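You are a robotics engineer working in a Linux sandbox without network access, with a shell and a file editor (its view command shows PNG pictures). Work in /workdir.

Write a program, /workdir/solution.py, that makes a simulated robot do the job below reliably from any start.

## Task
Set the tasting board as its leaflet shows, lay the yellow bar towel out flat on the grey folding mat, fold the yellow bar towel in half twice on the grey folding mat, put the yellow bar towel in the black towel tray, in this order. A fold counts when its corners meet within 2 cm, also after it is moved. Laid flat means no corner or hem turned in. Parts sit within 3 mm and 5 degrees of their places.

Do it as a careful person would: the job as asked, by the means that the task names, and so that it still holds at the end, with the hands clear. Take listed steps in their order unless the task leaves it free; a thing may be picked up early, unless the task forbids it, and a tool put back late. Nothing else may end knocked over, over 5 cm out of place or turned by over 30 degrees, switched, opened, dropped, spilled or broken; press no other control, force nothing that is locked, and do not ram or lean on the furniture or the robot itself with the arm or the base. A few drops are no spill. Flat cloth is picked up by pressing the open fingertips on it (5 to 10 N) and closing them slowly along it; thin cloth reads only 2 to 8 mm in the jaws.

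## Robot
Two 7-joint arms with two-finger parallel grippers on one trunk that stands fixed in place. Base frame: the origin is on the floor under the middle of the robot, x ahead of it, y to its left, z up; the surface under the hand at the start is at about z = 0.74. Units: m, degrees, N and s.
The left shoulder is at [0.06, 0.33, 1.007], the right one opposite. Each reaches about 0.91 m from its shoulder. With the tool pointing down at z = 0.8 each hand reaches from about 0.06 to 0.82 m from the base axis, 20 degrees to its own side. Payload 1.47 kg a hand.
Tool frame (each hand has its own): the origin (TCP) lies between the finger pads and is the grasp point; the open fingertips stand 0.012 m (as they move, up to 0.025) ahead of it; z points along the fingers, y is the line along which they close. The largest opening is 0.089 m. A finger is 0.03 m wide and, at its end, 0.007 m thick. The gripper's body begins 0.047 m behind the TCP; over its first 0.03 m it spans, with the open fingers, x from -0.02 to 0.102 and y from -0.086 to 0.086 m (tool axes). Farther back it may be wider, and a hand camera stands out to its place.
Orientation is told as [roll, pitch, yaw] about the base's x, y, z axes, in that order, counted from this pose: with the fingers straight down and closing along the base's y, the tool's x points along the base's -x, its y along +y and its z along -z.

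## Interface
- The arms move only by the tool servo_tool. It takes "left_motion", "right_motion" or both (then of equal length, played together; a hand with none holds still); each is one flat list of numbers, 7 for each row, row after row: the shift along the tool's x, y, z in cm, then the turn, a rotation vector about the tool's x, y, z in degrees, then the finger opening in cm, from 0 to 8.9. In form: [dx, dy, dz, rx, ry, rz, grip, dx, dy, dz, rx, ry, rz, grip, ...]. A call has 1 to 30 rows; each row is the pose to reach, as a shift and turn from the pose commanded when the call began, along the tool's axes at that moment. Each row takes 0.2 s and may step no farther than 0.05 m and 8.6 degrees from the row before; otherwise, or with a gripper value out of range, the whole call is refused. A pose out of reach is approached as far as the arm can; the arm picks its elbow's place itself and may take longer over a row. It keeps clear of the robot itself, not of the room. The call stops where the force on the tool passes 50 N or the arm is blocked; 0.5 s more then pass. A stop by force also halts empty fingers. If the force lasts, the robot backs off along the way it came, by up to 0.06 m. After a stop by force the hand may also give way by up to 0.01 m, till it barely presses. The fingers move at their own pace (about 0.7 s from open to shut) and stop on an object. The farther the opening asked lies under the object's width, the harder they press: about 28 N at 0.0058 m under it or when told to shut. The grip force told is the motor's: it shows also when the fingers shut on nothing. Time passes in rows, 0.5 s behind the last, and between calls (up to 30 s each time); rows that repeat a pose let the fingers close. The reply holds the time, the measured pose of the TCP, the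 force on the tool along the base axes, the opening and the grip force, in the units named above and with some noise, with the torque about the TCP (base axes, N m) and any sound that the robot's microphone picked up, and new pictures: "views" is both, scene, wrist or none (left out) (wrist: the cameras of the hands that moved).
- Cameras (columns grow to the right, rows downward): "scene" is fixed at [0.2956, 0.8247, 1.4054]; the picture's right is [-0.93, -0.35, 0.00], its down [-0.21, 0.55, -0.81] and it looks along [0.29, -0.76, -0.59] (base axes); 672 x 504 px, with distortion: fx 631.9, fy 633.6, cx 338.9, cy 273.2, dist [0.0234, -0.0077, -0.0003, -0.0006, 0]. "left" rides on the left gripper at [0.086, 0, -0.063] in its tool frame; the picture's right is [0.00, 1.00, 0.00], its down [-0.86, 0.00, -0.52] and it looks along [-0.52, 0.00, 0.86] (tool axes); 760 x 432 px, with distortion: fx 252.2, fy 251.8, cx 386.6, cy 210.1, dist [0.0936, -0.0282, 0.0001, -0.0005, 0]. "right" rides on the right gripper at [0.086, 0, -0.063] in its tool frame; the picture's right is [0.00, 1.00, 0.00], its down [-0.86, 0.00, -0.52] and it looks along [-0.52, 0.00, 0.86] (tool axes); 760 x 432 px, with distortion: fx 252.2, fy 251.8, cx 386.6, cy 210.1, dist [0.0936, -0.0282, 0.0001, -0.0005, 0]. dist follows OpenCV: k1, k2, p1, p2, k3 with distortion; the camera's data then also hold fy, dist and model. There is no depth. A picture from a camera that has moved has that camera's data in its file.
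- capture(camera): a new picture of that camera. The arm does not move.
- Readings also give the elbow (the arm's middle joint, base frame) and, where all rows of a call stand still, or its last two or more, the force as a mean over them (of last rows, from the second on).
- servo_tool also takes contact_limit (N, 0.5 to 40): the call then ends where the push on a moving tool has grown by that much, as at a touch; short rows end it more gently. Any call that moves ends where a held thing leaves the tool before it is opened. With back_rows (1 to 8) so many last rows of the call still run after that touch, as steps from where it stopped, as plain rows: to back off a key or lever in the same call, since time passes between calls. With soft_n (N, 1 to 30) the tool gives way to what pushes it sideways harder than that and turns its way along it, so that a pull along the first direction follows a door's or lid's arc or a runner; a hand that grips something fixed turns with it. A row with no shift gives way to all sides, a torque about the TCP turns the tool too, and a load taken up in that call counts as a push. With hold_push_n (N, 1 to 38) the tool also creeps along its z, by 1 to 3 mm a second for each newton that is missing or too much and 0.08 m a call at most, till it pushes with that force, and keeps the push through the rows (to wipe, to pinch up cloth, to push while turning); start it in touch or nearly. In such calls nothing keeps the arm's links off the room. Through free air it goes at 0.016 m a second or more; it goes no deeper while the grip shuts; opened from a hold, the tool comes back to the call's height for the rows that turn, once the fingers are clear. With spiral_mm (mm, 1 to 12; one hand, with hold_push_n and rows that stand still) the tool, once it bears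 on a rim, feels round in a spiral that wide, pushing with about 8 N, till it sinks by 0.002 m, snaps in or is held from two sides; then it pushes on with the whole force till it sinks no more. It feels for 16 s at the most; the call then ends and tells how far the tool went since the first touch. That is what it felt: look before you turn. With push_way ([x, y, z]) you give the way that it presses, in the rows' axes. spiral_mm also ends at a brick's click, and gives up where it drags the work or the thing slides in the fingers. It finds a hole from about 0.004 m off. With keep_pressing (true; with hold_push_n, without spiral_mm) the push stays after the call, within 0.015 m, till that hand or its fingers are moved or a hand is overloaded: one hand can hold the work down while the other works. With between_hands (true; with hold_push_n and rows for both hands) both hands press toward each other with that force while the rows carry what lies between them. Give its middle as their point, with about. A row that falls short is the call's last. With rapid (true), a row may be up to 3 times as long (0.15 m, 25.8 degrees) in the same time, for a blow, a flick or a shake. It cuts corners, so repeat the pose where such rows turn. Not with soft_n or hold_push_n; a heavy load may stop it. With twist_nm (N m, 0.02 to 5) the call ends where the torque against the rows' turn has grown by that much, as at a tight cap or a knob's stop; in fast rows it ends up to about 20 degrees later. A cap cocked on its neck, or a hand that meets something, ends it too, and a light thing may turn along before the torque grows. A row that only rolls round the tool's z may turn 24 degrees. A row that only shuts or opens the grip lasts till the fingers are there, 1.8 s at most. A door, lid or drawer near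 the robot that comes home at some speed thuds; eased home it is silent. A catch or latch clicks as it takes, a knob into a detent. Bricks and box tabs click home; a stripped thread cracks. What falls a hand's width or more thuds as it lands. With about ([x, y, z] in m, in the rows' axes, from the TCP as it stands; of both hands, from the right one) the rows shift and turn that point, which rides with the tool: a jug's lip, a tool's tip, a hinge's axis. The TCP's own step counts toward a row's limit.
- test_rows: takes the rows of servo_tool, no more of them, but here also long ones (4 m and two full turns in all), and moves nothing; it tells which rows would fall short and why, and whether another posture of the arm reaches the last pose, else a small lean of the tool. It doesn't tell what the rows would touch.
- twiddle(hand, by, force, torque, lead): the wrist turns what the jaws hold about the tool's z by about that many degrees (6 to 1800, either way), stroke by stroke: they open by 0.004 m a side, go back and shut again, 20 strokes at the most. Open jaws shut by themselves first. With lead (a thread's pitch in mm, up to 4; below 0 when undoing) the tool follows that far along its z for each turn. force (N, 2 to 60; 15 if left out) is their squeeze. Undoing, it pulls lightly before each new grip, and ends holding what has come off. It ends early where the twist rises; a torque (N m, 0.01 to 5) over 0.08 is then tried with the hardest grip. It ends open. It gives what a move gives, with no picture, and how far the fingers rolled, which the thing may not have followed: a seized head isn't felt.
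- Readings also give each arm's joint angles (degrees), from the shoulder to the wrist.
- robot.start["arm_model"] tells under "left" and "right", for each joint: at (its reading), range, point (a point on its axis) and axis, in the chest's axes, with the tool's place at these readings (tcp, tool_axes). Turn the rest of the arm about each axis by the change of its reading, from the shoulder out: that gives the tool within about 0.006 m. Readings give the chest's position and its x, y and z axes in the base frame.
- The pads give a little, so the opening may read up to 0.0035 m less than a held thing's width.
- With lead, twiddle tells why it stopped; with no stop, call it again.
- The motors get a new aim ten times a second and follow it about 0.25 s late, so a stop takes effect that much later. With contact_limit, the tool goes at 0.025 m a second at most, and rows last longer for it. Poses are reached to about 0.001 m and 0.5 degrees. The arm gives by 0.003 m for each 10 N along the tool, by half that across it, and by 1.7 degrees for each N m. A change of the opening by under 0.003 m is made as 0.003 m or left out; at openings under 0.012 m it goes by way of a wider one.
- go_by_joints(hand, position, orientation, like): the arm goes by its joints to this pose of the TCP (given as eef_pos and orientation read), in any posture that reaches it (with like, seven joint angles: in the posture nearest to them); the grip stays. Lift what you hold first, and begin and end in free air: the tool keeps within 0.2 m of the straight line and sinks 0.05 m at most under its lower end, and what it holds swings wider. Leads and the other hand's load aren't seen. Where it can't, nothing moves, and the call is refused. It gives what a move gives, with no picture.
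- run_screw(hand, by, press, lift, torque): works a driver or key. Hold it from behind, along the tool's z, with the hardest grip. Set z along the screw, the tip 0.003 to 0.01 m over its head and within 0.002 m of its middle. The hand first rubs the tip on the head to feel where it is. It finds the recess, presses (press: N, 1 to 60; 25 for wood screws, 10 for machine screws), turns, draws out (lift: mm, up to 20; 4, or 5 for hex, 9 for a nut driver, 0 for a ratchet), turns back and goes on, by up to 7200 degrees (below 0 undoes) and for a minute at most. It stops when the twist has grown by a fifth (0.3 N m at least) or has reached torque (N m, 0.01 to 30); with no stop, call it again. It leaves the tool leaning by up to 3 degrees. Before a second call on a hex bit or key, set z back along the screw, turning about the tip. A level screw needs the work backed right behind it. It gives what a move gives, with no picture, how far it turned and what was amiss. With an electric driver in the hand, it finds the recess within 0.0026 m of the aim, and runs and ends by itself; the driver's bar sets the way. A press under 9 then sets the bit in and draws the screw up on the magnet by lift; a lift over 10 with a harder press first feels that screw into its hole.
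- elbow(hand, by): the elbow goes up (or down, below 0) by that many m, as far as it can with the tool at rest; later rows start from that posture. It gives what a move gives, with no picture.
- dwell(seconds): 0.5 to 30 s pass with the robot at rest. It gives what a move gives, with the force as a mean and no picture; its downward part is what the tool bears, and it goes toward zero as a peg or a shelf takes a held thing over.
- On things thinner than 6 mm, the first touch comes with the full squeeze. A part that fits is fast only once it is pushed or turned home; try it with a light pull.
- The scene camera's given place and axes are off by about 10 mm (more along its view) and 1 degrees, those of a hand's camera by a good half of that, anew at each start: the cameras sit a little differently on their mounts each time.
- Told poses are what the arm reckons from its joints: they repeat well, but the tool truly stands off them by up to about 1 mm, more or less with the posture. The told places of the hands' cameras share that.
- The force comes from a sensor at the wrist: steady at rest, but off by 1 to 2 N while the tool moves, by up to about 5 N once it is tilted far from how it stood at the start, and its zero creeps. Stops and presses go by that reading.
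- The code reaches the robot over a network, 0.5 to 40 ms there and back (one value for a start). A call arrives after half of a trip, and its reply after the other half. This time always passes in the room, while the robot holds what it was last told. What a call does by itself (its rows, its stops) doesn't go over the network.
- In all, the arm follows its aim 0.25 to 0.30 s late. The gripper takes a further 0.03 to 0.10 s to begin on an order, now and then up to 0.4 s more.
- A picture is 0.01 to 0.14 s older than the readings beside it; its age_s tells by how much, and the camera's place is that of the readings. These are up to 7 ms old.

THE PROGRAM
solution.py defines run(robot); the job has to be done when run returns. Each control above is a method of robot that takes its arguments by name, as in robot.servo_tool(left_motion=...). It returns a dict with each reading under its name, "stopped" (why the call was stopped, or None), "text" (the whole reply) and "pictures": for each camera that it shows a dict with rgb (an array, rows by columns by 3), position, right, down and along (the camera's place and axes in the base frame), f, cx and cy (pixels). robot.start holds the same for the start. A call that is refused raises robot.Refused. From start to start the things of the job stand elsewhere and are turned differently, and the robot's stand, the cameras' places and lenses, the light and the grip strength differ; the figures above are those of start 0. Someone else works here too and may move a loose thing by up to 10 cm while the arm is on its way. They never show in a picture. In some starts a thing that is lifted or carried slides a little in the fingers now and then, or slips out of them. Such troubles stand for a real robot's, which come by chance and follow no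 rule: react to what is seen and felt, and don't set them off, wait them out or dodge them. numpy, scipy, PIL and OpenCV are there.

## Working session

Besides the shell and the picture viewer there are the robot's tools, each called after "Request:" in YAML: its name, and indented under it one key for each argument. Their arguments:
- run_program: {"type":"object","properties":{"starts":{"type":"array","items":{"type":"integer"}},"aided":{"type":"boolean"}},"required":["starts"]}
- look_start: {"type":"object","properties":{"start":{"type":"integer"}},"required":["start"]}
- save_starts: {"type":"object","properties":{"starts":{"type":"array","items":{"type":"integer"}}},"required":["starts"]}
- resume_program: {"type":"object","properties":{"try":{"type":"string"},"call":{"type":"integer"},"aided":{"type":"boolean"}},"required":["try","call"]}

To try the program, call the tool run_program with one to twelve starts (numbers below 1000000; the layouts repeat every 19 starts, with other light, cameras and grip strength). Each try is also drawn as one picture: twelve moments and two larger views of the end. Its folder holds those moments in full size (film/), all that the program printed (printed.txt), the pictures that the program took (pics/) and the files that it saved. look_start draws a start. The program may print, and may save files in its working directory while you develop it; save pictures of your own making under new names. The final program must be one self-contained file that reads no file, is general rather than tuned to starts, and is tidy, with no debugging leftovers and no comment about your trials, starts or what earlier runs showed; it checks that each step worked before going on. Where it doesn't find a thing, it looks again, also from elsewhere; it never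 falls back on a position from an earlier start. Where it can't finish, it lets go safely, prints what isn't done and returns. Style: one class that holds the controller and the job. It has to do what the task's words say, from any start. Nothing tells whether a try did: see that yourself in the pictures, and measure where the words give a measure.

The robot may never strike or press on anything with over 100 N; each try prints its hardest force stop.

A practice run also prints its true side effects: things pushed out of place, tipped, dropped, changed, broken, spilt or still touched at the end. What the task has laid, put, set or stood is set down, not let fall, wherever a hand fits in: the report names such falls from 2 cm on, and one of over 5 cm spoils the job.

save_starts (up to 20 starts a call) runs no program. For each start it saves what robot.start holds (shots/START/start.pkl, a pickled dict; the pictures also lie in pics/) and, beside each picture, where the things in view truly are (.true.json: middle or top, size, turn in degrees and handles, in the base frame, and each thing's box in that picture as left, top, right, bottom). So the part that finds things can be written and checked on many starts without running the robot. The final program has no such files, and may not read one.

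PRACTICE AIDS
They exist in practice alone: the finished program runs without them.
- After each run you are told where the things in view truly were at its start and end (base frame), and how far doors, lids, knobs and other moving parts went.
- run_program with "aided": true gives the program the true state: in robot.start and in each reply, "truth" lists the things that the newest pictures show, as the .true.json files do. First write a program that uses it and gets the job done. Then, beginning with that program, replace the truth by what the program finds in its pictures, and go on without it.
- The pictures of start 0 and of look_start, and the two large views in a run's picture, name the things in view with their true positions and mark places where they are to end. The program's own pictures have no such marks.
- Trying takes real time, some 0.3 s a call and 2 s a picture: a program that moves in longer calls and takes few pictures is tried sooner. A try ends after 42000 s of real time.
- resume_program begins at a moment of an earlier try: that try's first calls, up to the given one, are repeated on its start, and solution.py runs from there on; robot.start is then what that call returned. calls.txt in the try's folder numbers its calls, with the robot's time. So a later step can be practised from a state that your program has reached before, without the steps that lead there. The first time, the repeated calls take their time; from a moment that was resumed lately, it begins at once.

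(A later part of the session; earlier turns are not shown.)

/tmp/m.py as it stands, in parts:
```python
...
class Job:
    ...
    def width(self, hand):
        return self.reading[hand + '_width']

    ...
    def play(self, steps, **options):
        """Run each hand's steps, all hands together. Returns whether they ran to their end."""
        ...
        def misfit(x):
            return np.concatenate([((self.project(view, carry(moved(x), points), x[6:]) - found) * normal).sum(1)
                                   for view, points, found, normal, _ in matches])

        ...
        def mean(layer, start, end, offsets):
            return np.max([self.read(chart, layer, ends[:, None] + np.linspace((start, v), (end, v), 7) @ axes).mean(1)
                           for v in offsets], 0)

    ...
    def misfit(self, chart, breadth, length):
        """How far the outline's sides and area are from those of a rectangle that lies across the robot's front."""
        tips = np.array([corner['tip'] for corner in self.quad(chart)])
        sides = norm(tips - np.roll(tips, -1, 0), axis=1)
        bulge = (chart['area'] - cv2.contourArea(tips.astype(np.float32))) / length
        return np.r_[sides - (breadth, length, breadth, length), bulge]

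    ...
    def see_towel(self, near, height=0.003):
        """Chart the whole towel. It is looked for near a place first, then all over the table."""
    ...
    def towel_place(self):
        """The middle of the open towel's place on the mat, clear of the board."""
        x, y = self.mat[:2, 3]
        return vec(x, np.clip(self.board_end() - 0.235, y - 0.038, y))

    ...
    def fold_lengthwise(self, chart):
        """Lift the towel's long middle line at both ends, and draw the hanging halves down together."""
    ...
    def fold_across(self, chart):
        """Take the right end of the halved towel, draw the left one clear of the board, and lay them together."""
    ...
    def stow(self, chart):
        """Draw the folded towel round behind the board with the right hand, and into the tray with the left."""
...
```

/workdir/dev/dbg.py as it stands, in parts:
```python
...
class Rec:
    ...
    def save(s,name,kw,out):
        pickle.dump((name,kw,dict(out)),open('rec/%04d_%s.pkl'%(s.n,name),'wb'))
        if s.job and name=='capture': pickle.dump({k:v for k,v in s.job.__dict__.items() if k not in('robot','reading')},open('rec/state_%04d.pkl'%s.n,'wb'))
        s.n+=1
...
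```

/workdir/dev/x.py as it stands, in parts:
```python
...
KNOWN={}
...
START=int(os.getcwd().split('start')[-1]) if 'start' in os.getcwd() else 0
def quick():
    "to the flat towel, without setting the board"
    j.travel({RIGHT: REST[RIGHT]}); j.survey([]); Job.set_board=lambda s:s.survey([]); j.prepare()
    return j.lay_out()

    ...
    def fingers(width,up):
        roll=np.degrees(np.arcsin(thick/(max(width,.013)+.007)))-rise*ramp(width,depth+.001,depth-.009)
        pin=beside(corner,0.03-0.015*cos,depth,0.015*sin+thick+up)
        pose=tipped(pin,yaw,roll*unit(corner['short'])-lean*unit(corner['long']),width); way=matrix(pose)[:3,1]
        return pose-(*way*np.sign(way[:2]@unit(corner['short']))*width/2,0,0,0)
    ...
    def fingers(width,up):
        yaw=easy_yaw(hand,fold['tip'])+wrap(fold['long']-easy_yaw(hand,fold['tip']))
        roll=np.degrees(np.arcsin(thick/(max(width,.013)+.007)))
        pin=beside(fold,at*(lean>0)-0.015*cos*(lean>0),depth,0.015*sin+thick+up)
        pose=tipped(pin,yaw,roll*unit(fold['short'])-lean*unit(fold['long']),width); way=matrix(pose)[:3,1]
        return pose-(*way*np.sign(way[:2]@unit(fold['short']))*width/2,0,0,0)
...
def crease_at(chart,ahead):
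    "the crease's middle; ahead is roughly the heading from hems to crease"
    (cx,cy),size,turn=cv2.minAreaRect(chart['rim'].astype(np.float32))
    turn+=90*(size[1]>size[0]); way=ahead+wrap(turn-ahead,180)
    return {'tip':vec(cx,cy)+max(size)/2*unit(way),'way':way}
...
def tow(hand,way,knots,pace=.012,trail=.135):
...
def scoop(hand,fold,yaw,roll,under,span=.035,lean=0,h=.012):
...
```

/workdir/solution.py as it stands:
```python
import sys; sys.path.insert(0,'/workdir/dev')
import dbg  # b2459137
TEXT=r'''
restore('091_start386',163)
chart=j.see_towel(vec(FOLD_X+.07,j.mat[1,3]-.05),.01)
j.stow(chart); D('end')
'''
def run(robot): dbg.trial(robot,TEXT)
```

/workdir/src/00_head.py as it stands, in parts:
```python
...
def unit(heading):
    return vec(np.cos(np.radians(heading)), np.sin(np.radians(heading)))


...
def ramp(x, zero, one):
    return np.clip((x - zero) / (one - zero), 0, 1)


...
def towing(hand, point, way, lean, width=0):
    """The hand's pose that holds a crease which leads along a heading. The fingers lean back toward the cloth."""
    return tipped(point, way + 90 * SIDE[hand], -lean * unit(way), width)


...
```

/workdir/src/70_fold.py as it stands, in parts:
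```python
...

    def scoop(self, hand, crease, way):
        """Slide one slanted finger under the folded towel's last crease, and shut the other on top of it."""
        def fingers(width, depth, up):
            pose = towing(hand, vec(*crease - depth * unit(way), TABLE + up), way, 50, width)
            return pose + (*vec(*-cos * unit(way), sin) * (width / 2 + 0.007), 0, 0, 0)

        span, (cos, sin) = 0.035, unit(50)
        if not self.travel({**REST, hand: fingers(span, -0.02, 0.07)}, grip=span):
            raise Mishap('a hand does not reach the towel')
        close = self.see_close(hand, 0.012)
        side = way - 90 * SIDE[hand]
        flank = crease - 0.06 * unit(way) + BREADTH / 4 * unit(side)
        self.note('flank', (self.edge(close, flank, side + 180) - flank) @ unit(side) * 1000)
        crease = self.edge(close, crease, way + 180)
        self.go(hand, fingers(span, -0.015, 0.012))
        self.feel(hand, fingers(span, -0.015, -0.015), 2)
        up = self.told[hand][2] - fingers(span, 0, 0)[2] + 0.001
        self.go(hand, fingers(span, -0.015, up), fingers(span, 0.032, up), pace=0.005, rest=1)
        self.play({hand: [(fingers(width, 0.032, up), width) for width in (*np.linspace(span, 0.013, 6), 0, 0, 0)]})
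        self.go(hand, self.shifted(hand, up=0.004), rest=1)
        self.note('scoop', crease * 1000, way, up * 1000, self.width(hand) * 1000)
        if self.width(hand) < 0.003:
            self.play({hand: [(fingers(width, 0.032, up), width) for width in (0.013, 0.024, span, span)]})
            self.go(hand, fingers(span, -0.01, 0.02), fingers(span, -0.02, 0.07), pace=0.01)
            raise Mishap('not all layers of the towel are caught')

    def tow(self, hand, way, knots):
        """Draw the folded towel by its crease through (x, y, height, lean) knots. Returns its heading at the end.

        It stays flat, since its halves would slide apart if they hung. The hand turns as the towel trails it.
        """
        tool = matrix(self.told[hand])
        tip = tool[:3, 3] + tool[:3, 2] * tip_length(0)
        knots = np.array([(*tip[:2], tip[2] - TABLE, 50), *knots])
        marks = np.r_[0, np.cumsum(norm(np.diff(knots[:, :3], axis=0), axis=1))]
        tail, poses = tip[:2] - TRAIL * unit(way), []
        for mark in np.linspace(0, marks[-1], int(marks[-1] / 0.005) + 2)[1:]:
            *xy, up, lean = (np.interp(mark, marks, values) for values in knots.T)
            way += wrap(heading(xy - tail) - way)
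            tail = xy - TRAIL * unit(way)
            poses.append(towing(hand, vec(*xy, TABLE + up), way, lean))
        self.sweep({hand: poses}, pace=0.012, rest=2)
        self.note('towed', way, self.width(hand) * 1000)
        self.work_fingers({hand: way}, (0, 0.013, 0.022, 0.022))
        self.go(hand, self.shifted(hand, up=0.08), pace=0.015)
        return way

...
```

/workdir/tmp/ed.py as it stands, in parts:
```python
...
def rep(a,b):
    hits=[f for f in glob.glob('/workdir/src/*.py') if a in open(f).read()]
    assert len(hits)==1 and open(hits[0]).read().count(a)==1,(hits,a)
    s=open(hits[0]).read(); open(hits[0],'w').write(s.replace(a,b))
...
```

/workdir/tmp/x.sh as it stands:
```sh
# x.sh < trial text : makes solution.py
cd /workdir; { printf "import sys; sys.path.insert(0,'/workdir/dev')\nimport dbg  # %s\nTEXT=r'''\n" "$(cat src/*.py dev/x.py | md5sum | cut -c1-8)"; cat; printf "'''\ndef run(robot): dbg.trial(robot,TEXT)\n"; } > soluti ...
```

```bash
cd /workdir && cat src/30_see.py src/40_board.py
```

```text
    # ------------------------------------------------------------------ pictures

    def look(self, camera):
        return self.view(self.robot.capture(camera=camera)['pictures'][camera], camera)

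    def view(self, picture, camera):
        """A picture with its camera's data, colour maps and the hand that took it."""
        view = dict(picture, camera=camera, tool=self.tool(camera), width=self.width(camera))
        view['axes'] = np.array([picture['right'], picture['down'], picture['along']])
        view['image'] = cv2.GaussianBlur(picture['rgb'].astype(np.float32), (0, 0), 0.7)
        hue, sat, value = cv2.split(cv2.cvtColor(view['image'] / 255, cv2.COLOR_RGB2HSV))
        hue -= 8 * ramp(value, 0.92, 1) * (hue < 36)    # Glare turns orange toward yellow.
        for name, (middle, spread, least) in HUES.items():
            view[name] = ramp(abs(wrap(hue - middle)), 1.5 * spread, spread) * ramp(sat, least / 2, least)
        view['white'] = ramp(sat, 0.24, 0.12) * ramp(value, 0.2, 0.35)
        weakest = view['image'].min(2)
        view['pale'] = view['white'] * ramp(weakest / np.percentile(weakest, 99.8), 0.4, 0.9)
        red, _, blue = cv2.split(view['image'])
        cool = (blue - red) / (blue + red + 30)
        view['blue'] = ramp(cool - np.percentile(cool, 90), -0.11, -0.05)
        view['dark'] = ramp(value / np.percentile(value, 70), 0.9, 0.4)
        slopes = [cv2.Sobel(view['image'], -1, *way) for way in ((1, 0), (0, 1))]
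        view['edge'] = ramp(norm(np.dstack(slopes), axis=2) / 8, 3, 15)
        view['free'] = ~self.shadow(view, [(self.fingers(view['width']), view['tool'])])
        return view

    @staticmethod
    def fingers(width):
        tip = tip_length(width)
        return {'solids': [np.array([(x, side * (width / 2 + y), tip - back)
                                     for back, thick in ((0, 0.007), (0.04, 0.02), (0.075, 0.04))
                                     for x in (-0.015, 0.015) for y in (0, thick)]) for side in (1, -1)]}

    def project(self, view, points, mount=None):
        """Pixels of points of the base frame; mount is the camera's offset from its told place."""
        mount = self.mount[view['camera']] if mount is None else mount
        seen = (np.asarray(points) - view['position']) @ view['axes'].T - mount[3:]
        seen = seen @ cv2.Rodrigues(mount[:3])[0]
        depth = np.maximum(seen[..., 2], 1e-3)
        x, y = seen[..., 0] / depth, seen[..., 1] / depth
        k1, k2, p1, p2, _ = view['dist']
        r2 = np.minimum(x * x + y * y, 3.2)
        gain = 1 + k1 * r2 + k2 * r2 * r2
        return np.stack([view['f'] * (x * gain + 2 * p1 * x * y + p2 * (r2 + 2 * x * x)) + view['cx'],
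                         view['fy'] * (y * gain + p1 * (r2 + 2 * y * y) + 2 * p2 * x * y) + view['cy']], -1)

    @staticmethod
    def sample(image, pixels):
        pixels = np.atleast_2d(pixels).astype(np.float32)
        flat = pixels.ndim == 2
        values = cv2.remap(image.astype(np.float32, copy=False), pixels[None] if flat else pixels,
                           None, cv2.INTER_LINEAR)
        return values[0] if flat else values

    def shadow(self, view, things, margin=3):
        """Mask of the pixels that the given (shape, pose) pairs cover."""
        mask = np.zeros(view['rgb'].shape[:2], np.uint8)
        for shape, pose in things:
            for solid in shape['solids']:
                pixels = np.clip(self.project(view, carry(pose, solid)), -5000, 5000)
                cv2.fillConvexPoly(mask, cv2.convexHull(pixels.round().astype(np.int32)), 1)
        return cv2.dilate(mask, np.ones((2 * margin + 1,) * 2, np.uint8)) > 0

    def outline(self, view, shape, pose):
        """Short pieces (start, end; own frame) of the edges that a shape shows in a view."""
        def pieces(line):
            counts = np.ceil(norm(np.diff(line, axis=0), axis=1) / shape['step'] + 1e-9).astype(int)
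            marks = np.r_[0, np.cumsum(counts)]
            cuts = np.stack([np.interp(np.arange(marks[-1] + 1), marks, column) for column in line.T], 1)
            return np.stack([cuts[:-1], cuts[1:]], 1)

        def outside(edges, covers):
            for j in covers:
                corners = pixels[j][hulls[j]]
                sides = np.roll(corners, -1, 0) - corners
                offsets = self.project(view, carry(pose, edges.mean(1)))[:, None] - corners
                beyond = offsets[..., 0] * sides[:, 1] - offsets[..., 1] * sides[:, 0]
                edges = edges[(beyond > 0.3 * norm(sides, axis=1)).any(1)]
            return edges

        solids = shape['solids']
        pixels = [self.project(view, carry(pose, solid)).astype(np.float32) for solid in solids]
        hulls = [cv2.convexHull(corners, returnPoints=False).ravel() for corners in pixels]
        every = range(len(solids))
        return np.concatenate(
            [outside(pieces(line), [j for j in every if solids[j][0, 2] >= line[0, 2]]) for line in shape['lines']]
            + [outside(pieces(solids[i][np.r_[hulls[i], hulls[i][0]]]), [j for j in every if j != i]) for i in every])

    def match(self, view, edges, free, reach, slide):
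        """For each piece of edge the nearest edge in the picture: its pixel, normal and weight."""
        start, end = self.project(view, edges).transpose(1, 0, 2)
        middle, along = (start + end) / 2, end - start
        normal = along[:, ::-1] * (1, -1) / (norm(along, axis=1, keepdims=True) + 1e-9)
        shown = (self.sample(free, middle) > 0.99) & (norm(along, axis=1) > 0.5)
        shown &= ((middle > 4) & (middle < vec(*free.shape[::-1]) - 5)).all(1)
        if slide and shown.any():
            shifts = np.array(list(itertools.product(range(-slide, slide + 1), repeat=2)))
            spots = middle[shown] + shifts[:, None]
            step = self.sample(view['image'], spots + normal[shown]) - self.sample(view['image'], spots - normal[shown])
            middle = middle + shifts[np.minimum(norm(step, axis=-1), 40).mean(1).argmax()]
        offsets = np.arange(-reach - 1, reach + 1.01, 0.5)
        profile = self.sample(view['image'], middle[:, None] + normal[:, None] * offsets[:, None])
        slope = norm(profile[:, 2:] - profile[:, :-2], axis=-1)
        before, here, after, offsets = slope[:, :-2], slope[:, 1:-1], slope[:, 2:], offsets[2:-2]
        peak = (here >= before) & (here >= after)
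        best = np.arange(len(here)), (np.minimum(here, 30) * peak * np.exp(-(offsets / reach) ** 2)).argmax(1)
        bend = np.minimum(before[best] - 2 * here[best] + after[best], -1e-3)
        offset = offsets[best[1]] + 0.25 * (before[best] - after[best]) / bend * peak[best]
        weight = ramp(here[best], 3, 12) * peak[best]
        return (middle + normal * offset[:, None])[shown], normal[shown], weight[shown], shown

    def fit(self, views, shape, pose, slack, reaches=(4, 3, 2, 2, 1.5), slide=0, hiders=(), calibrate=False):
        """Move a shape till its edges lie on those in the views.

        slack tells how far it may go along and about its own axes (m, degrees). With calibrate, the
        camera's mount is fitted too. Returns the pose and the share of its edges that were found,
        counted in the direction that has fewest.
        """
        def moved(x):
            step = np.eye(4)
            step[:3, :3], step[:3, 3] = cv2.Rodrigues(np.radians(x[3:6]))[0], x[:3]
            return pose @ step

        def misfit(x):
            return np.concatenate([((self.project(view, carry(moved(x), points), x[6:]) - found) * normal).sum(1)
                                   for view, points, found, normal, _ in matches])

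        camera = views[0]['camera']
        frees = [view['free'] & ~self.shadow(view, hiders) for view in views]
        scale = np.r_[slack, np.full(6, 0.01 * calibrate)]
        loose = np.flatnonzero(scale)
        x = np.r_[np.zeros(6), self.mount[camera]]
        for stage, reach in enumerate(reaches):
            matches = []
            for view, free in zip(views, frees):
                edges = self.outline(view, shape, moved(x))
                *found, shown = self.match(view, carry(moved(x), edges), free, reach, slide * (stage == 0))
                matches.append((view, edges[shown].mean(1), *found))
            weight = np.concatenate([m[-1] for m in matches])
            if weight.sum() < 8:
                return pose, 0.0
            for turn in range(3):
                error = misfit(x)
                trust = weight if slide and stage == turn == 0 else weight / (1 + (3 * error / reach) ** 2)
                slopes = np.stack([(misfit(x + 1e-3 * scale * (np.arange(12) == i)) - error) * 1e3 for i in loose], 1)
                x[loose] -= scale[loose] * np.linalg.solve(
                    slopes.T * trust @ slopes + np.eye(len(loose)),
                    slopes.T * trust @ error + x[loose] / scale[loose])
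            self.mount[camera] = x[6:].copy()
        normals = np.concatenate([m[3] for m in matches])
        found = normals.T * (weight * ramp(abs(misfit(x)), 1.2, 0.6)) @ normals
        return moved(x), float(np.linalg.eigvals(np.linalg.solve(normals.T @ normals + np.eye(2), found)).real.min())

    def level(self, view, image, area, height, cell):
        """An image of a view as it falls on a level plane; rows go along x, columns along y."""
        xs, ys = (np.arange(low, high, cell) for low, high in area)
        grid = np.stack(np.broadcast_arrays(xs[:, None], ys[None], TABLE + height), -1)
        return self.sample(image, self.project(view, grid))

    def candidates(self, views, shape, colour, count):
        """The likeliest poses of a thing on the table, by the clues that all views share."""
        area, cell = shape['area'], shape['cell']
        layers = []
        for clue, _, points in shape['clues']:
            seen, shown = (sum(self.level(view, image(view), area, points[0, 2], cell) for view in views)
                           for image in (lambda v: v[colour if clue == 'own' else clue] * v['free'],
                                         lambda v: v['free']))
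            layers.append(seen / np.maximum(shown, min(3, len(views))))
        scores = []
        for turn in shape['turns']:
            score = 0
            for layer, (_, weight, points) in zip(layers, shape['clues']):
                cells = np.round(carry(frame((0, 0), turn), points)[:, :2] / cell).astype(int)
                half = abs(cells).max()
                kernel = np.zeros((2 * half + 1,) * 2, np.float32)
                np.add.at(kernel, tuple((cells + half).T), weight / len(points))
                score = score + cv2.filter2D(layer, -1, kernel)
            scores.append(score)
        best = np.max(scores, 0)
        peaks = np.argwhere((best == ndimage.maximum_filter(best, 11)) & (best > 0.1))
        peaks = sorted(map(tuple, peaks), key=lambda peak: -best[peak])[:count]
        return [(frame(np.array(area)[:, 0] + cell * vec(*peak),
                       shape['turns'][np.argmax([score[peak] for score in scores])]), best[peak])
                for peak in peaks]


    def search(self, views, name, area):
        """Find a part in whatever pose it rests: a swarm of poses drifts toward those that suit its clues.

        Returns the pose and the share of its edges that were found.
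        """
        def amount(clue, points):
            seen = sum(self.sample(layer, self.project(view, points)) for view, layer in zip(views, layers[clue]))
            return seen[..., 0] / np.maximum(seen[..., 1], 2)

        def rate(axes, feet):
            lowest = (np.vstack(shape['solids']) @ axes[:, 2].T + feet[:, 2]).min(0) - TABLE
            score = sum(weight * amount(clue, feet[:, None] + points @ axes.transpose(0, 2, 1)).mean(1)
                        for clue, weight, points in shape['body'])
            return score - 30 * np.maximum(abs(lowest - 0.01) - 0.011, 0) - 0.3 * (axes[:, 2, 2] < -0.8)

        def swarm(places):
            turns = Rotation.from_quat(self.dice.normal(size=(len(places), 4)))
            for spread in np.geomspace(1, 0.06, 14):
                kept = np.repeat(np.argsort(-rate(turns.as_matrix(), places - turns.apply(middle)))[:150], 8)
                noise = self.dice.normal(0, spread, (len(kept), 6))
                noise[::8] = 0
                places, turns = places[kept] + 0.008 * noise[:, :3], turns[kept] * Rotation.from_rotvec(0.4 * noise[:, 3:])
            return places[0], turns[0]

        def settle(place, turn, slide=0):
            pose = np.eye(4)
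            pose[:3, :3], pose[:3, 3] = turn.as_matrix(), place - turn.apply(middle)
            for slide in sorted({slide, 0}, reverse=True):
                pose, share = self.fit(views, {**shape, 'lines': []}, pose, slack, slide=slide, hiders=self.others(name))
            return rate(pose[None, :3, :3], pose[None, :3, 3])[0] * share, pose, share

        shape, colour, _ = PARTS[name]
        middle, slack = vec(0, 0, shape['height'] / 2), (0.003, 0.003, 0.003, 5, 5, 5 * (shape is SIGN))
        frees = [view['free'] & ~self.shadow(view, self.others(name), 0) for view in views]
        layers = {clue: [np.dstack([view[colour if clue == 'own' else clue] * free, free]) for view, free in zip(views, frees)]
                  for clue, _, _ in shape['body']}
        main = shape['body'][0][0]
        places = self.dice.uniform(*np.array([*area, (TABLE + 0.004, TABLE + 0.05)]).T, (300, 300, 3))
        around = np.mean([amount(main, places + (*0.04 * unit(way), 0)) for way in range(0, 360, 90)], 0)
        places = places.reshape(-1, 3)[np.argsort((around - amount(main, places)).ravel())[:400]]
        found = []
        for _ in range(8):
            near = places[norm(places - places[0], axis=1) < 0.04]
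            found.append(settle(*swarm(near[self.dice.integers(len(near), size=3000)])))
            places = places[np.argsort(norm(places - places[0], axis=1) < 0.015, kind='stable')]
        # The clues hardly tell which way a squat part lies; its edges do.
        xy = carry(max(found, key=lambda entry: entry[0])[1], middle)[:2]
        found += [settle(vec(*xy, TABLE + shape['width'] / 2), Rotation.from_euler('xz', (90, way), degrees=True), 7)
                  for way in range(0, 360, 24)]
        return max(found, key=lambda entry: entry[0])[1:]

    def find_flat(self, views, shape, least):
        """The pose of the mat or the tray, or None if less than that share of its edges shows."""
        for pose, _ in self.candidates(views, shape, None, 3):
            pose, share = self.fit(views, shape, pose, (0.01, 0.01, 0, 0, 0, 3), hiders=self.others())
            if share > least:
                return pose
        return None

    def calibrate(self, views, shape, pose, slack):
        """Fit a camera's mount along with a shape, from several beginnings. Returns the pose and its share."""
        camera, fits = views[0]['camera'], []
        for first in (12, 5):
            self.mount[camera], moved = np.zeros(6), pose
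< truncated lines 251-331 >
...n None

    def coloured(self, views, name, pose):
        """Whether what stands at a pose has the part's colour."""
        shape, colour, _ = PARTS[name]
        points = carry(pose, np.vstack([clue[2] for clue in shape['clues'][:2]]))

        def amount(kind):
            return sum(self.sample(view[kind] * view['free'], self.project(view, points)).sum() for view in views)
        rivals = max(amount(other) for other in COLUMNS if other != colour)
        return amount(colour) > max(rivals, 0.07 * amount('free'))

    def survey(self, wanted):
        """Find the board and the parts from above; look from other places too while a wanted one is missing."""
        views = []
        for shift, height in (((0, 0), 1.06), ((0.08, -0.1), 1.04), ((-0.04, 0.05), 1.02), ((0.15, 0), 1.08)):
            views = views[-2:]
            for *xy, yaw in ((0.38, 0.19, 90), (0.45, 0.12, 180), (0.45, 0.38, 180), (0.38, 0.40, 270)):
                self.travel({LEFT: aim(vec(*xy) + shift, height, yaw)}, grip=None if self.held else OPEN)
                views.append(self.look(LEFT))
            if not self.find_board(views):
                continue
            found = {name: self.find_part(views, name) for name in PARTS if not (self.held and self.held[0] == name)}
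            self.parts = {name: pose for name, pose in found.items() if pose is not None}
            for name in [name for name in found if name not in self.parts]:
                pose, share = self.search(views, name, PARTS_AREA)
                self.note('search', name, share, pose[:3, 3], pose[:3, 2])
                if share > 0.42:
                    self.parts[name] = pose
            if self.mat is None:
                self.mat = self.find_flat(views, MAT, 0.55)
            if self.mat is not None and all(name in self.parts for name in wanted):
                return views
        missing = [name for name in wanted if name not in self.parts] + ['board or the mat']
        raise RuntimeError(f'cannot find the {missing[0]}')

    def grips(self, name):
        """The ways to take a part as it stands or lies: tool pose in the part's frame, width, and a bonus."""
        shape, down = PARTS[name][0], -self.parts[name][2, :3]
        if down[2] < -0.8:
            height = shape['hold'] + tip_length(shape['width'])
            return [(matrix(aim((0, 0), height, turn)), shape['width'], 0)
                    for turn in range(0, 360, 180 if shape is SIGN else 10)]
        grips = []
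        for (height, width), side, lean in itertools.product(shape['waists'], (1, -1), (0, -25)):
            y = side * np.cross(down, (0, 0, 1))
            if shape is SIGN:
                y, width = (vec(side, 0, 0), width) if abs(down[0]) < 0.7 else (vec(0, side, 0), shape['width'])
            y /= norm(y)
            z = np.cross(np.cross(y, down), y)
            z /= norm(z)
            grip = np.eye(4)
            grip[:3, :3] = np.c_[np.cross(y, z), y, z] @ Rotation.from_euler('y', lean, degrees=True).as_matrix()
            depth = shape['depth'] + 0.015 * np.sin(np.radians(lean))
            grip[:3, 3] = (0, 0, height) + depth * z - tip_length(width) * grip[:3, 2]
            best = height == shape['waists'][0][0] and grip[2, 0] > 0
            if best or not lean:
                grips.append((grip, width, 0.002 * best - lean * 2e-4))
        return grips

    def room(self, name, tool, opening):
        """The least gap between the open hand and the things around a part, and which thing that is."""
        things = {'board': carry(self.board, BOARD['clues'][0][2])}
        for other in self.parts.keys() - {name}:
            solids = [solid[::1 + len(solid) // 32] for solid in PARTS[other][0]['solids']]
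            things[other] = carry(self.parts[other], np.vstack([np.vstack(s + s[:, None]) / 2 for s in solids]))
        tip = tip_length(opening)
        boxes = (-0.015, 0.015, opening / 2 + 0.012, tip), (-0.02, 0.02, opening / 2 + 0.035, tip - 0.05), (0, 0.102, 0.04, -0.047)
        gaps = []
        for other, points in things.items():
            x, y, z = carry(np.linalg.inv(tool), points).T
            gaps += [(np.max([low - x, x - high, abs(y) - half, z - end], 0).min(), other) for low, high, half, end in boxes]
        return min(gaps)

    def choose_grip(self, name, skip=0):
        """The roomiest grip within reach (or a later one): pose in the part's frame, width, gap and nearest thing."""
        ranked = []
        for grip, width, bonus in self.grips(name):
            middle = easy_yaw(LEFT, self.parts[name][:2, 3])
            pose = unmatrix(self.parts[name] @ grip, middle)
            gap, nearest = self.room(name, matrix(pose), width + PLAY)
            ranked.append((min(gap, 0.015) + bonus * (gap > 0.003) - abs(pose[3] - middle) * 2e-5, pose, grip, width, gap, nearest))
        ranked.sort(key=lambda entry: -entry[0])
        ranked = (ranked * 3)[skip % 3:][:len(ranked)]
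        for last in (False, True):
            for _, pose, *choice in ranked:
                if self.reaches(LEFT, aim(pose, 0.93, pose[3]), pose):
                    return choice
            if not last:
                self.untangle(LEFT, ranked[0][1][3])
        return ranked[0][2:]

    def close_on(self, name, grip, width, short=0.004):
        """From just behind a grip, feel down to it and shut. It may end that much short. Returns whether the part is held."""
        goal = unmatrix(self.parts[name] @ grip, self.told[LEFT][3])
        if self.feel(LEFT, goal, 3, pace=0.005):
            self.go(LEFT, self.shifted(LEFT, up=0.0007 + tip_length(width) - tip_length(width + PLAY)))
        if norm(self.pose(LEFT)[:3] - goal[:3]) < short:
            self.play({LEFT: [(self.told[LEFT], w) for w in (max(width + 0.004, 0.013), *[max(width - 0.008, 0)] * 3)]})
            if -0.0045 < self.width(LEFT) - width < 0.004:
                in_hand = np.linalg.inv(self.tool(LEFT)) @ self.parts.pop(name)
                in_hand[1, 3] = 0
                self.held = name, in_hand
                return True
        self.go(LEFT, grip=width + PLAY, rest=3)
        return False

    def take_part(self, name):
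        """Take a standing part by its top; False if it was gone or the fingers missed it."""
        def above(z, turn=0):
            pose = unmatrix(self.parts[name] @ grip, yaw)
            return aim(pose, z, pose[3] + turn)

        shape = PARTS[name][0]
        grip, width, _, _ = self.choose_grip(name)
        middle = easy_yaw(LEFT, self.parts[name][:2, 3])
        yaw = unmatrix(self.parts[name] @ grip, middle)[3]
        self.travel({LEFT: above(0.88, 50 * np.sign(middle - yaw) * (shape is SIGN))}, clear=0.9, grip=OPEN)
        views = []
        for last in (False, True):
            views.append(self.look(LEFT))
            pose, share = self.fit_part(views, name, self.parts[name], slide=0 if last else 5)
            self.note('take', name, share, (pose - self.parts[name])[:2, 3] * 1000)
            if share < 0.45 or not self.coloured(views[-1:], name, pose):
                return False
            self.parts[name] = pose
            if not last:
                self.go(LEFT, above(0.875), grip=width + PLAY, rest=2)
                self.go(LEFT, above(pose[2, 3] + shape['height'] + 0.036), rest=1)
        self.go(LEFT, above(self.pose(LEFT)[2]))
        return self.close_on(name, grip, width)

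    def take_fallen(self, name, attempt):
        """Take a part that lies or leans, after clearing away a part that is in the way."""
        shape = PARTS[name][0]
        xy = carry(self.parts[name], (0, 0, shape['height'] / 2))[:2]
        views = self.look_around(xy, easy_yaw(LEFT, xy) + vec(110, 0, -110) + 25 * (attempt % 3 - 1))
        pose, share = self.search(views, name, np.c_[xy - 0.07, xy + 0.07])
        self.note('fallen', name, share, pose[:3, 3], pose[:3, 2])
        if share < 0.4:
            return False
        self.parts[name] = pose
        grip, width, gap, nearest = self.choose_grip(name, attempt)
        self.note('grip', width, gap, nearest, unmatrix(pose @ grip, 180))
        if gap < 0.001 and self.stands(nearest):
            if self.take_part(nearest):
                self.put_aside()
            return False
        behind = unmatrix(pose @ grip @ frame((0, 0), z=-0.05), easy_yaw(LEFT, xy))
        self.travel({LEFT: behind}, grip=width + PLAY)
        return self.close_on(name, grip, width, short=shape['depth'] + 0.002)

    def put_aside(self):
        """Put the held part on a free spot of the mat: standing if the grip allows it, else lying ready for that."""
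        name, in_hand = self.held
        shape = PARTS[name][0]
        tilt = np.degrees(np.arctan2(in_hand[0, 2], -in_hand[2, 2]))
        stand = -30 < tilt < 74
        lean = tilt if stand else np.clip(tilt - 90 * np.sign(tilt), -25, 65)
        yaw = 150 if tilt > -30 else -30
        around = np.vstack([carry(self.board, BOARD['clues'][0][2])] + [pose[:3, 3] for pose in self.parts.values()])
        spots = sorted((vec(x, y) for x in (0.36, 0.42, 0.48) for y in np.arange(-0.06, -0.25, -0.02)),
                       key=lambda spot: norm(spot - SHOULDER[LEFT]))
        spot = max(spots, key=lambda spot: min(norm(around[:, :2] - spot, axis=1).min(), 0.14,
                                               norm(around[:, :2] - spot - 0.15 * unit(150), axis=1).min() + 0.04))
        down = aim(spot, 0, yaw, -lean * unit(yaw))
        down[:2] += spot - carry(matrix(down) @ in_hand, (0, 0, shape['height']))[:2]
        down[2] = TABLE - carry(matrix(down) @ in_hand, np.vstack(shape['solids']))[:, 2].min()
        self.note('aside', name, tilt, down)
        if self.travel({LEFT: down + (0, 0, 0.025, 0, 0, 0)}) or self.width(LEFT) > self.grip[LEFT] + 0.003:
            self.feel(LEFT, aim(self.told[LEFT], down[2] - 0.01, yaw, self.told[LEFT][4:]), 2.5, pace=0.003)
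            pose = self.tool(LEFT) @ in_hand
            self.parts[name] = frame(pose[:2, 3], heading(pose[:2, 0])) if stand else pose
            self.go(LEFT, grip=max(self.width(LEFT) + PLAY, 0.07), rest=4)
            self.go(LEFT, unmatrix(self.tool(LEFT) @ frame((0, 0), z=-0.06), yaw), pace=0.02)
        self.held = None

    def check_held(self, view):
        """See how the part sits in the fingers now, as it may have slid down; False if it is no longer there."""
        name, in_hand = self.held
        shape = PARTS[name][0]
        if self.width(LEFT) < shape['width'] - 0.005:
            return False
        slack = 0.001, 0.001, 0.001, 0.5, 0.5, 0.5 * (shape is SIGN)
        fits = [self.fit([view], shape, frame((0, 0), z=-drop) @ view['tool'] @ in_hand, slack)
                for drop in np.arange(0, 0.02, 0.002)]
        pose, share = max([(fits[0][0], fits[0][1] + 0.1)] + fits, key=lambda fit: fit[1])
        self.note('held', name, share, (np.linalg.inv(view['tool']) @ pose - in_hand)[:3, 3] * 1000)
        self.held = name, np.linalg.inv(view['tool']) @ pose
        return True

    def seat_yaw(self, name):
        """The hand's yaw at a part's place: its fingers close across the board."""
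        middle = easy_yaw(LEFT, self.seat(name)[:2, 3])
        return middle + wrap(heading(self.board[:2, 0]) - middle, 180)

    def over_seat(self, name, yaw, gap):
        """The hand's pose that holds the part upright with its foot that far over its seat."""
        in_hand = self.held[1]
        part = matrix(aim((0, 0), 0, yaw)) @ in_hand
        turn = heading(part[:2, 0]) - heading(self.board[:2, 0])
        if PARTS[name][0] is SIGN:
            turn -= wrap(turn, 180)
        return unmatrix(self.seat(name) @ frame((0, 0), turn, gap) @ np.linalg.inv(in_hand), yaw)

    def seat_part(self, name):
        """Carry the held part to its place and set it down there; False if it was lost or doesn't go in."""
        shape = PARTS[name][0]
        for attempt in range(5):
            yaw = self.seat_yaw(name)
            over = self.over_seat(name, yaw, shape['rim'] + 0.012)
            far = norm(self.pose(LEFT)[:2] - over[:2]) > 0.006 or abs(self.pose(LEFT)[3] - over[3]) > 5
            self.travel({LEFT: over}, clear=self.over_seat(name, yaw, 0.092)[2] if far else 0)
            view = self.look(LEFT)
            if not self.check_held(view):
                return False
            if not self.fit_board([view], slide=4):
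                self.survey([])
                continue
            self.go(LEFT, self.over_seat(name, yaw, shape['rim'] + 0.004), pace=0.01, rest=1)
            self.go(LEFT, self.over_seat(name, yaw, shape['rim'] + 0.002))
            self.feel(LEFT, self.over_seat(name, yaw, -0.004), 2.5, pace=0.002)
            gap = self.pose(LEFT)[2] - self.over_seat(name, yaw, 0)[2]
            self.note('gap', name, gap * 1000, self.reading['left_force'])
            if gap < 0.45 * shape['rim']:
                self.go(LEFT, grip=shape['width'] + PLAY - 0.002, rest=3)
                self.held, self.parts[name] = None, self.seat(name)
                self.go(LEFT, self.shifted(LEFT, up=0.03), aim(self.told[LEFT], 0.885, self.told[LEFT][3]), pace=0.02)
                return True
        self.put_aside()
        return False

    def confirm(self, name):
        """Whether a close look shows the part standing in its place."""
        self.travel({LEFT: aim(self.seat(name)[:2, 3], 0.885, self.seat_yaw(name))}, clear=0.885, grip=OPEN)
        self.go(LEFT, rest=2)
        view = self.look(LEFT)
        pose, share = self.fit_part([view], name, self.seat(name))
        self.note('set', name, share, (pose - self.seat(name))[:2, 3] * 1000)
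        if share > 0.5 and self.fit_board([view]) and self.coloured([view], name, pose):
            self.parts[name] = pose
            return self.seated(name)
        return False

    def set_part(self, name):
        """Bring a part to its place. Returns whether it was not there yet."""
        misses = 0
        for turn in range(10):
            if name not in self.parts:
                self.survey([name])
            if self.seated(name) or norm((self.parts[name] - self.seat(name))[:3, 3]) < 0.015 and self.confirm(name):
                return turn > 0
            if not self.stands(name) or misses % 3 == 2:
                if self.take_fallen(name, misses):
                    self.put_aside()
                    misses = 0
                    continue
            elif self.take_part(name) and self.seat_part(name) and self.confirm(name):
                return True
            misses += 1
            self.held = None
            self.parts.pop(name, None)
        raise RuntimeError(f'the {name} is not in its place')

    def set_board(self):
        """Put every part in its place, and look the board over till that needs no more handling."""
        for _ in range(4):
            self.survey(PARTS)
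            if not any([self.set_part(name) for name in PARTS]):
                return
        raise RuntimeError('not every part stays in its place')
```

```bash
cd /workdir && cp -r src src_bak_110 && cd tmp && cat ed.py && python - <<'E'
from ed import *
rep("pose = towing(hand, vec(*crease - depth * unit(way), TABLE + up), way, 50, width)","pose = towing(hand, vec(*crease - depth * unit(way), TABLE + up), way, lean, width)")
rep("        span, (cos, sin) = 0.035, unit(50)\n","        lean, under, extra = self.SCOOP\n        span, (cos, sin) = 0.035, unit(lean)\n")
rep("fingers(span, 0.032, up), pace=0.005, rest=1)","fingers(span, under, up), pace=0.005, rest=1)")
rep("self.play({hand: [(fingers(width, 0.032, up), width) for width in (*np.linspace(span, 0.013, 6), 0, 0, 0)]})",
    "widths = *np.linspace(span, 0.013, 6), 0.013, 0, 0, 0\n        self.play({hand: [(fingers(width, under + extra * ramp(width, 0.027, 0.013), up), width) for width in widths]})")
rep("self.play({hand: [(fingers(width, 0.032, up), width) for width in (0.013, 0.024, span, span)]})","self.play({hand: [(fingers(width, under, up), width) for width in (0.013, 0.024, span, span)]})")
rep("tip[2] - TABLE, 50), *knots])","tip[2] - TABLE, self.SCOOP[0]), *knots])")
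rep("    def scoop(self, hand, crease, way):","    SCOOP = 50, 0.032, 0\n\n    def scoop(self, hand, crease, way):")
E
cd /workdir; cat >> dev/x.py <<'E'
def S(tag,way):
    "top half's offset from the bottom half, along and to the left of a heading; and within halves"
    out=j.robot.r.capture(camera='scene'); j.robot.save('capture',{'camera':'scene'},out)
    for t in out['truth']: KNOWN[t['name']]=t
    c=np.array(KNOWN['yellow bar towel']['own_corners']); m=c.mean(0); R=np.c_[unit(way),unit(way+90)]
    r=(c-m)[:,:2]@R*1000
    tr=KNOWN.get('black towel tray',{}).get('centre',[0,0])
    log('#%d S %s'%(j.robot.n-1,tag),np.round(m*1000).astype(int),'al',np.round(r[:,0]).astype(int),'lat',np.round(r[:,1]).astype(int),'z',np.round((c[:,2]-TABLE)*1000).astype(int),'max',int(norm(c[:,None]-c,axis=2).max()*1000),'w %.1f %.1f'%(j.width(LEFT)*1000,j.width(RIGHT)*1000),'F',np.round(j.reading['left_force'],1),'tray',tr[:2])
    return r
def folded():
    chart=quick(); log('LAID')
    j.fold_lengthwise(chart)
    chart=j.see_towel(vec(FOLD_X+.07,j.towel_place()[1]),.006); j.note('FOLD1',j.misfit(chart,BREADTH/2,LENGTH)*1000)
    j.fold_across(chart)
    chart=j.see_towel(vec(FOLD_X+.07,j.mat[1,3]-.05),.01); j.note('FOLD2',j.misfit(chart,BREADTH/2,LENGTH/2)*1000)
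    return chart
def logged_sweep():
    plain=Job.sweep
    def sweep(s,ways,**kw):
        (hand,poses),=ways.items()
        for k in range(0,len(poses),14):
            ok=plain(s,{hand:poses[k:k+14]},**{**kw,'rest':1}); S('tow',s.told[hand][3]-90*SIDE[hand])
        return ok
    Job.sweep=sweep
E
sh tmp/x.sh <<'E'
V=[(50,.032,0),(50,.024,.012),(58,.032,0),(58,.024,.010),(50,.018,.02),(58,.016,.018)]
k=START%6
log('P',V[k])
chart=folded()
f=crease_at(chart,-90); crease,way=f['tip'],f['way']; S('folded',way)
for i in (1,2,3):
    j.SCOOP=V[(k+i*(1 if START%12<6 else -1))%6]; log('V',j.SCOOP)
    try:
        j.scoop(RIGHT,crease,way); S('scooped',way)
        way=j.tow(RIGHT,way,[(*crease-.01*unit(way),.03,45),(*crease+.005*unit(way),.02,45)]); S('released',way)
    except RuntimeError as e: log('mishap',e)
    chart=j.see_towel(crease-.08*unit(way),.012); f=crease_at(chart,way); crease,way=f['tip'],f['way']
j.SCOOP=V[k]; log('V',j.SCOOP)
logged_sweep()
j.stow(chart); S('end',90)
E
```

```text
import glob
def rep(a,b):
    hits=[f for f in glob.glob('/workdir/src/*.py') if a in open(f).read()]
    assert len(hits)==1 and open(hits[0]).read().count(a)==1,(hits,a)
    s=open(hits[0]).read(); open(hits[0],'w').write(s.replace(a,b))
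def between(a,b,new):
    "replace from a up to (not including) b"
    hits=[f for f in glob.glob('/workdir/src/*.py') if a in open(f).read()]; assert len(hits)==1,(hits,a)
    s=open(hits[0]).read(); i=s.index(a); k=s.index(b,i+1) if b else len(s); open(hits[0],'w').write(s[:i]+new+s[k:])
```

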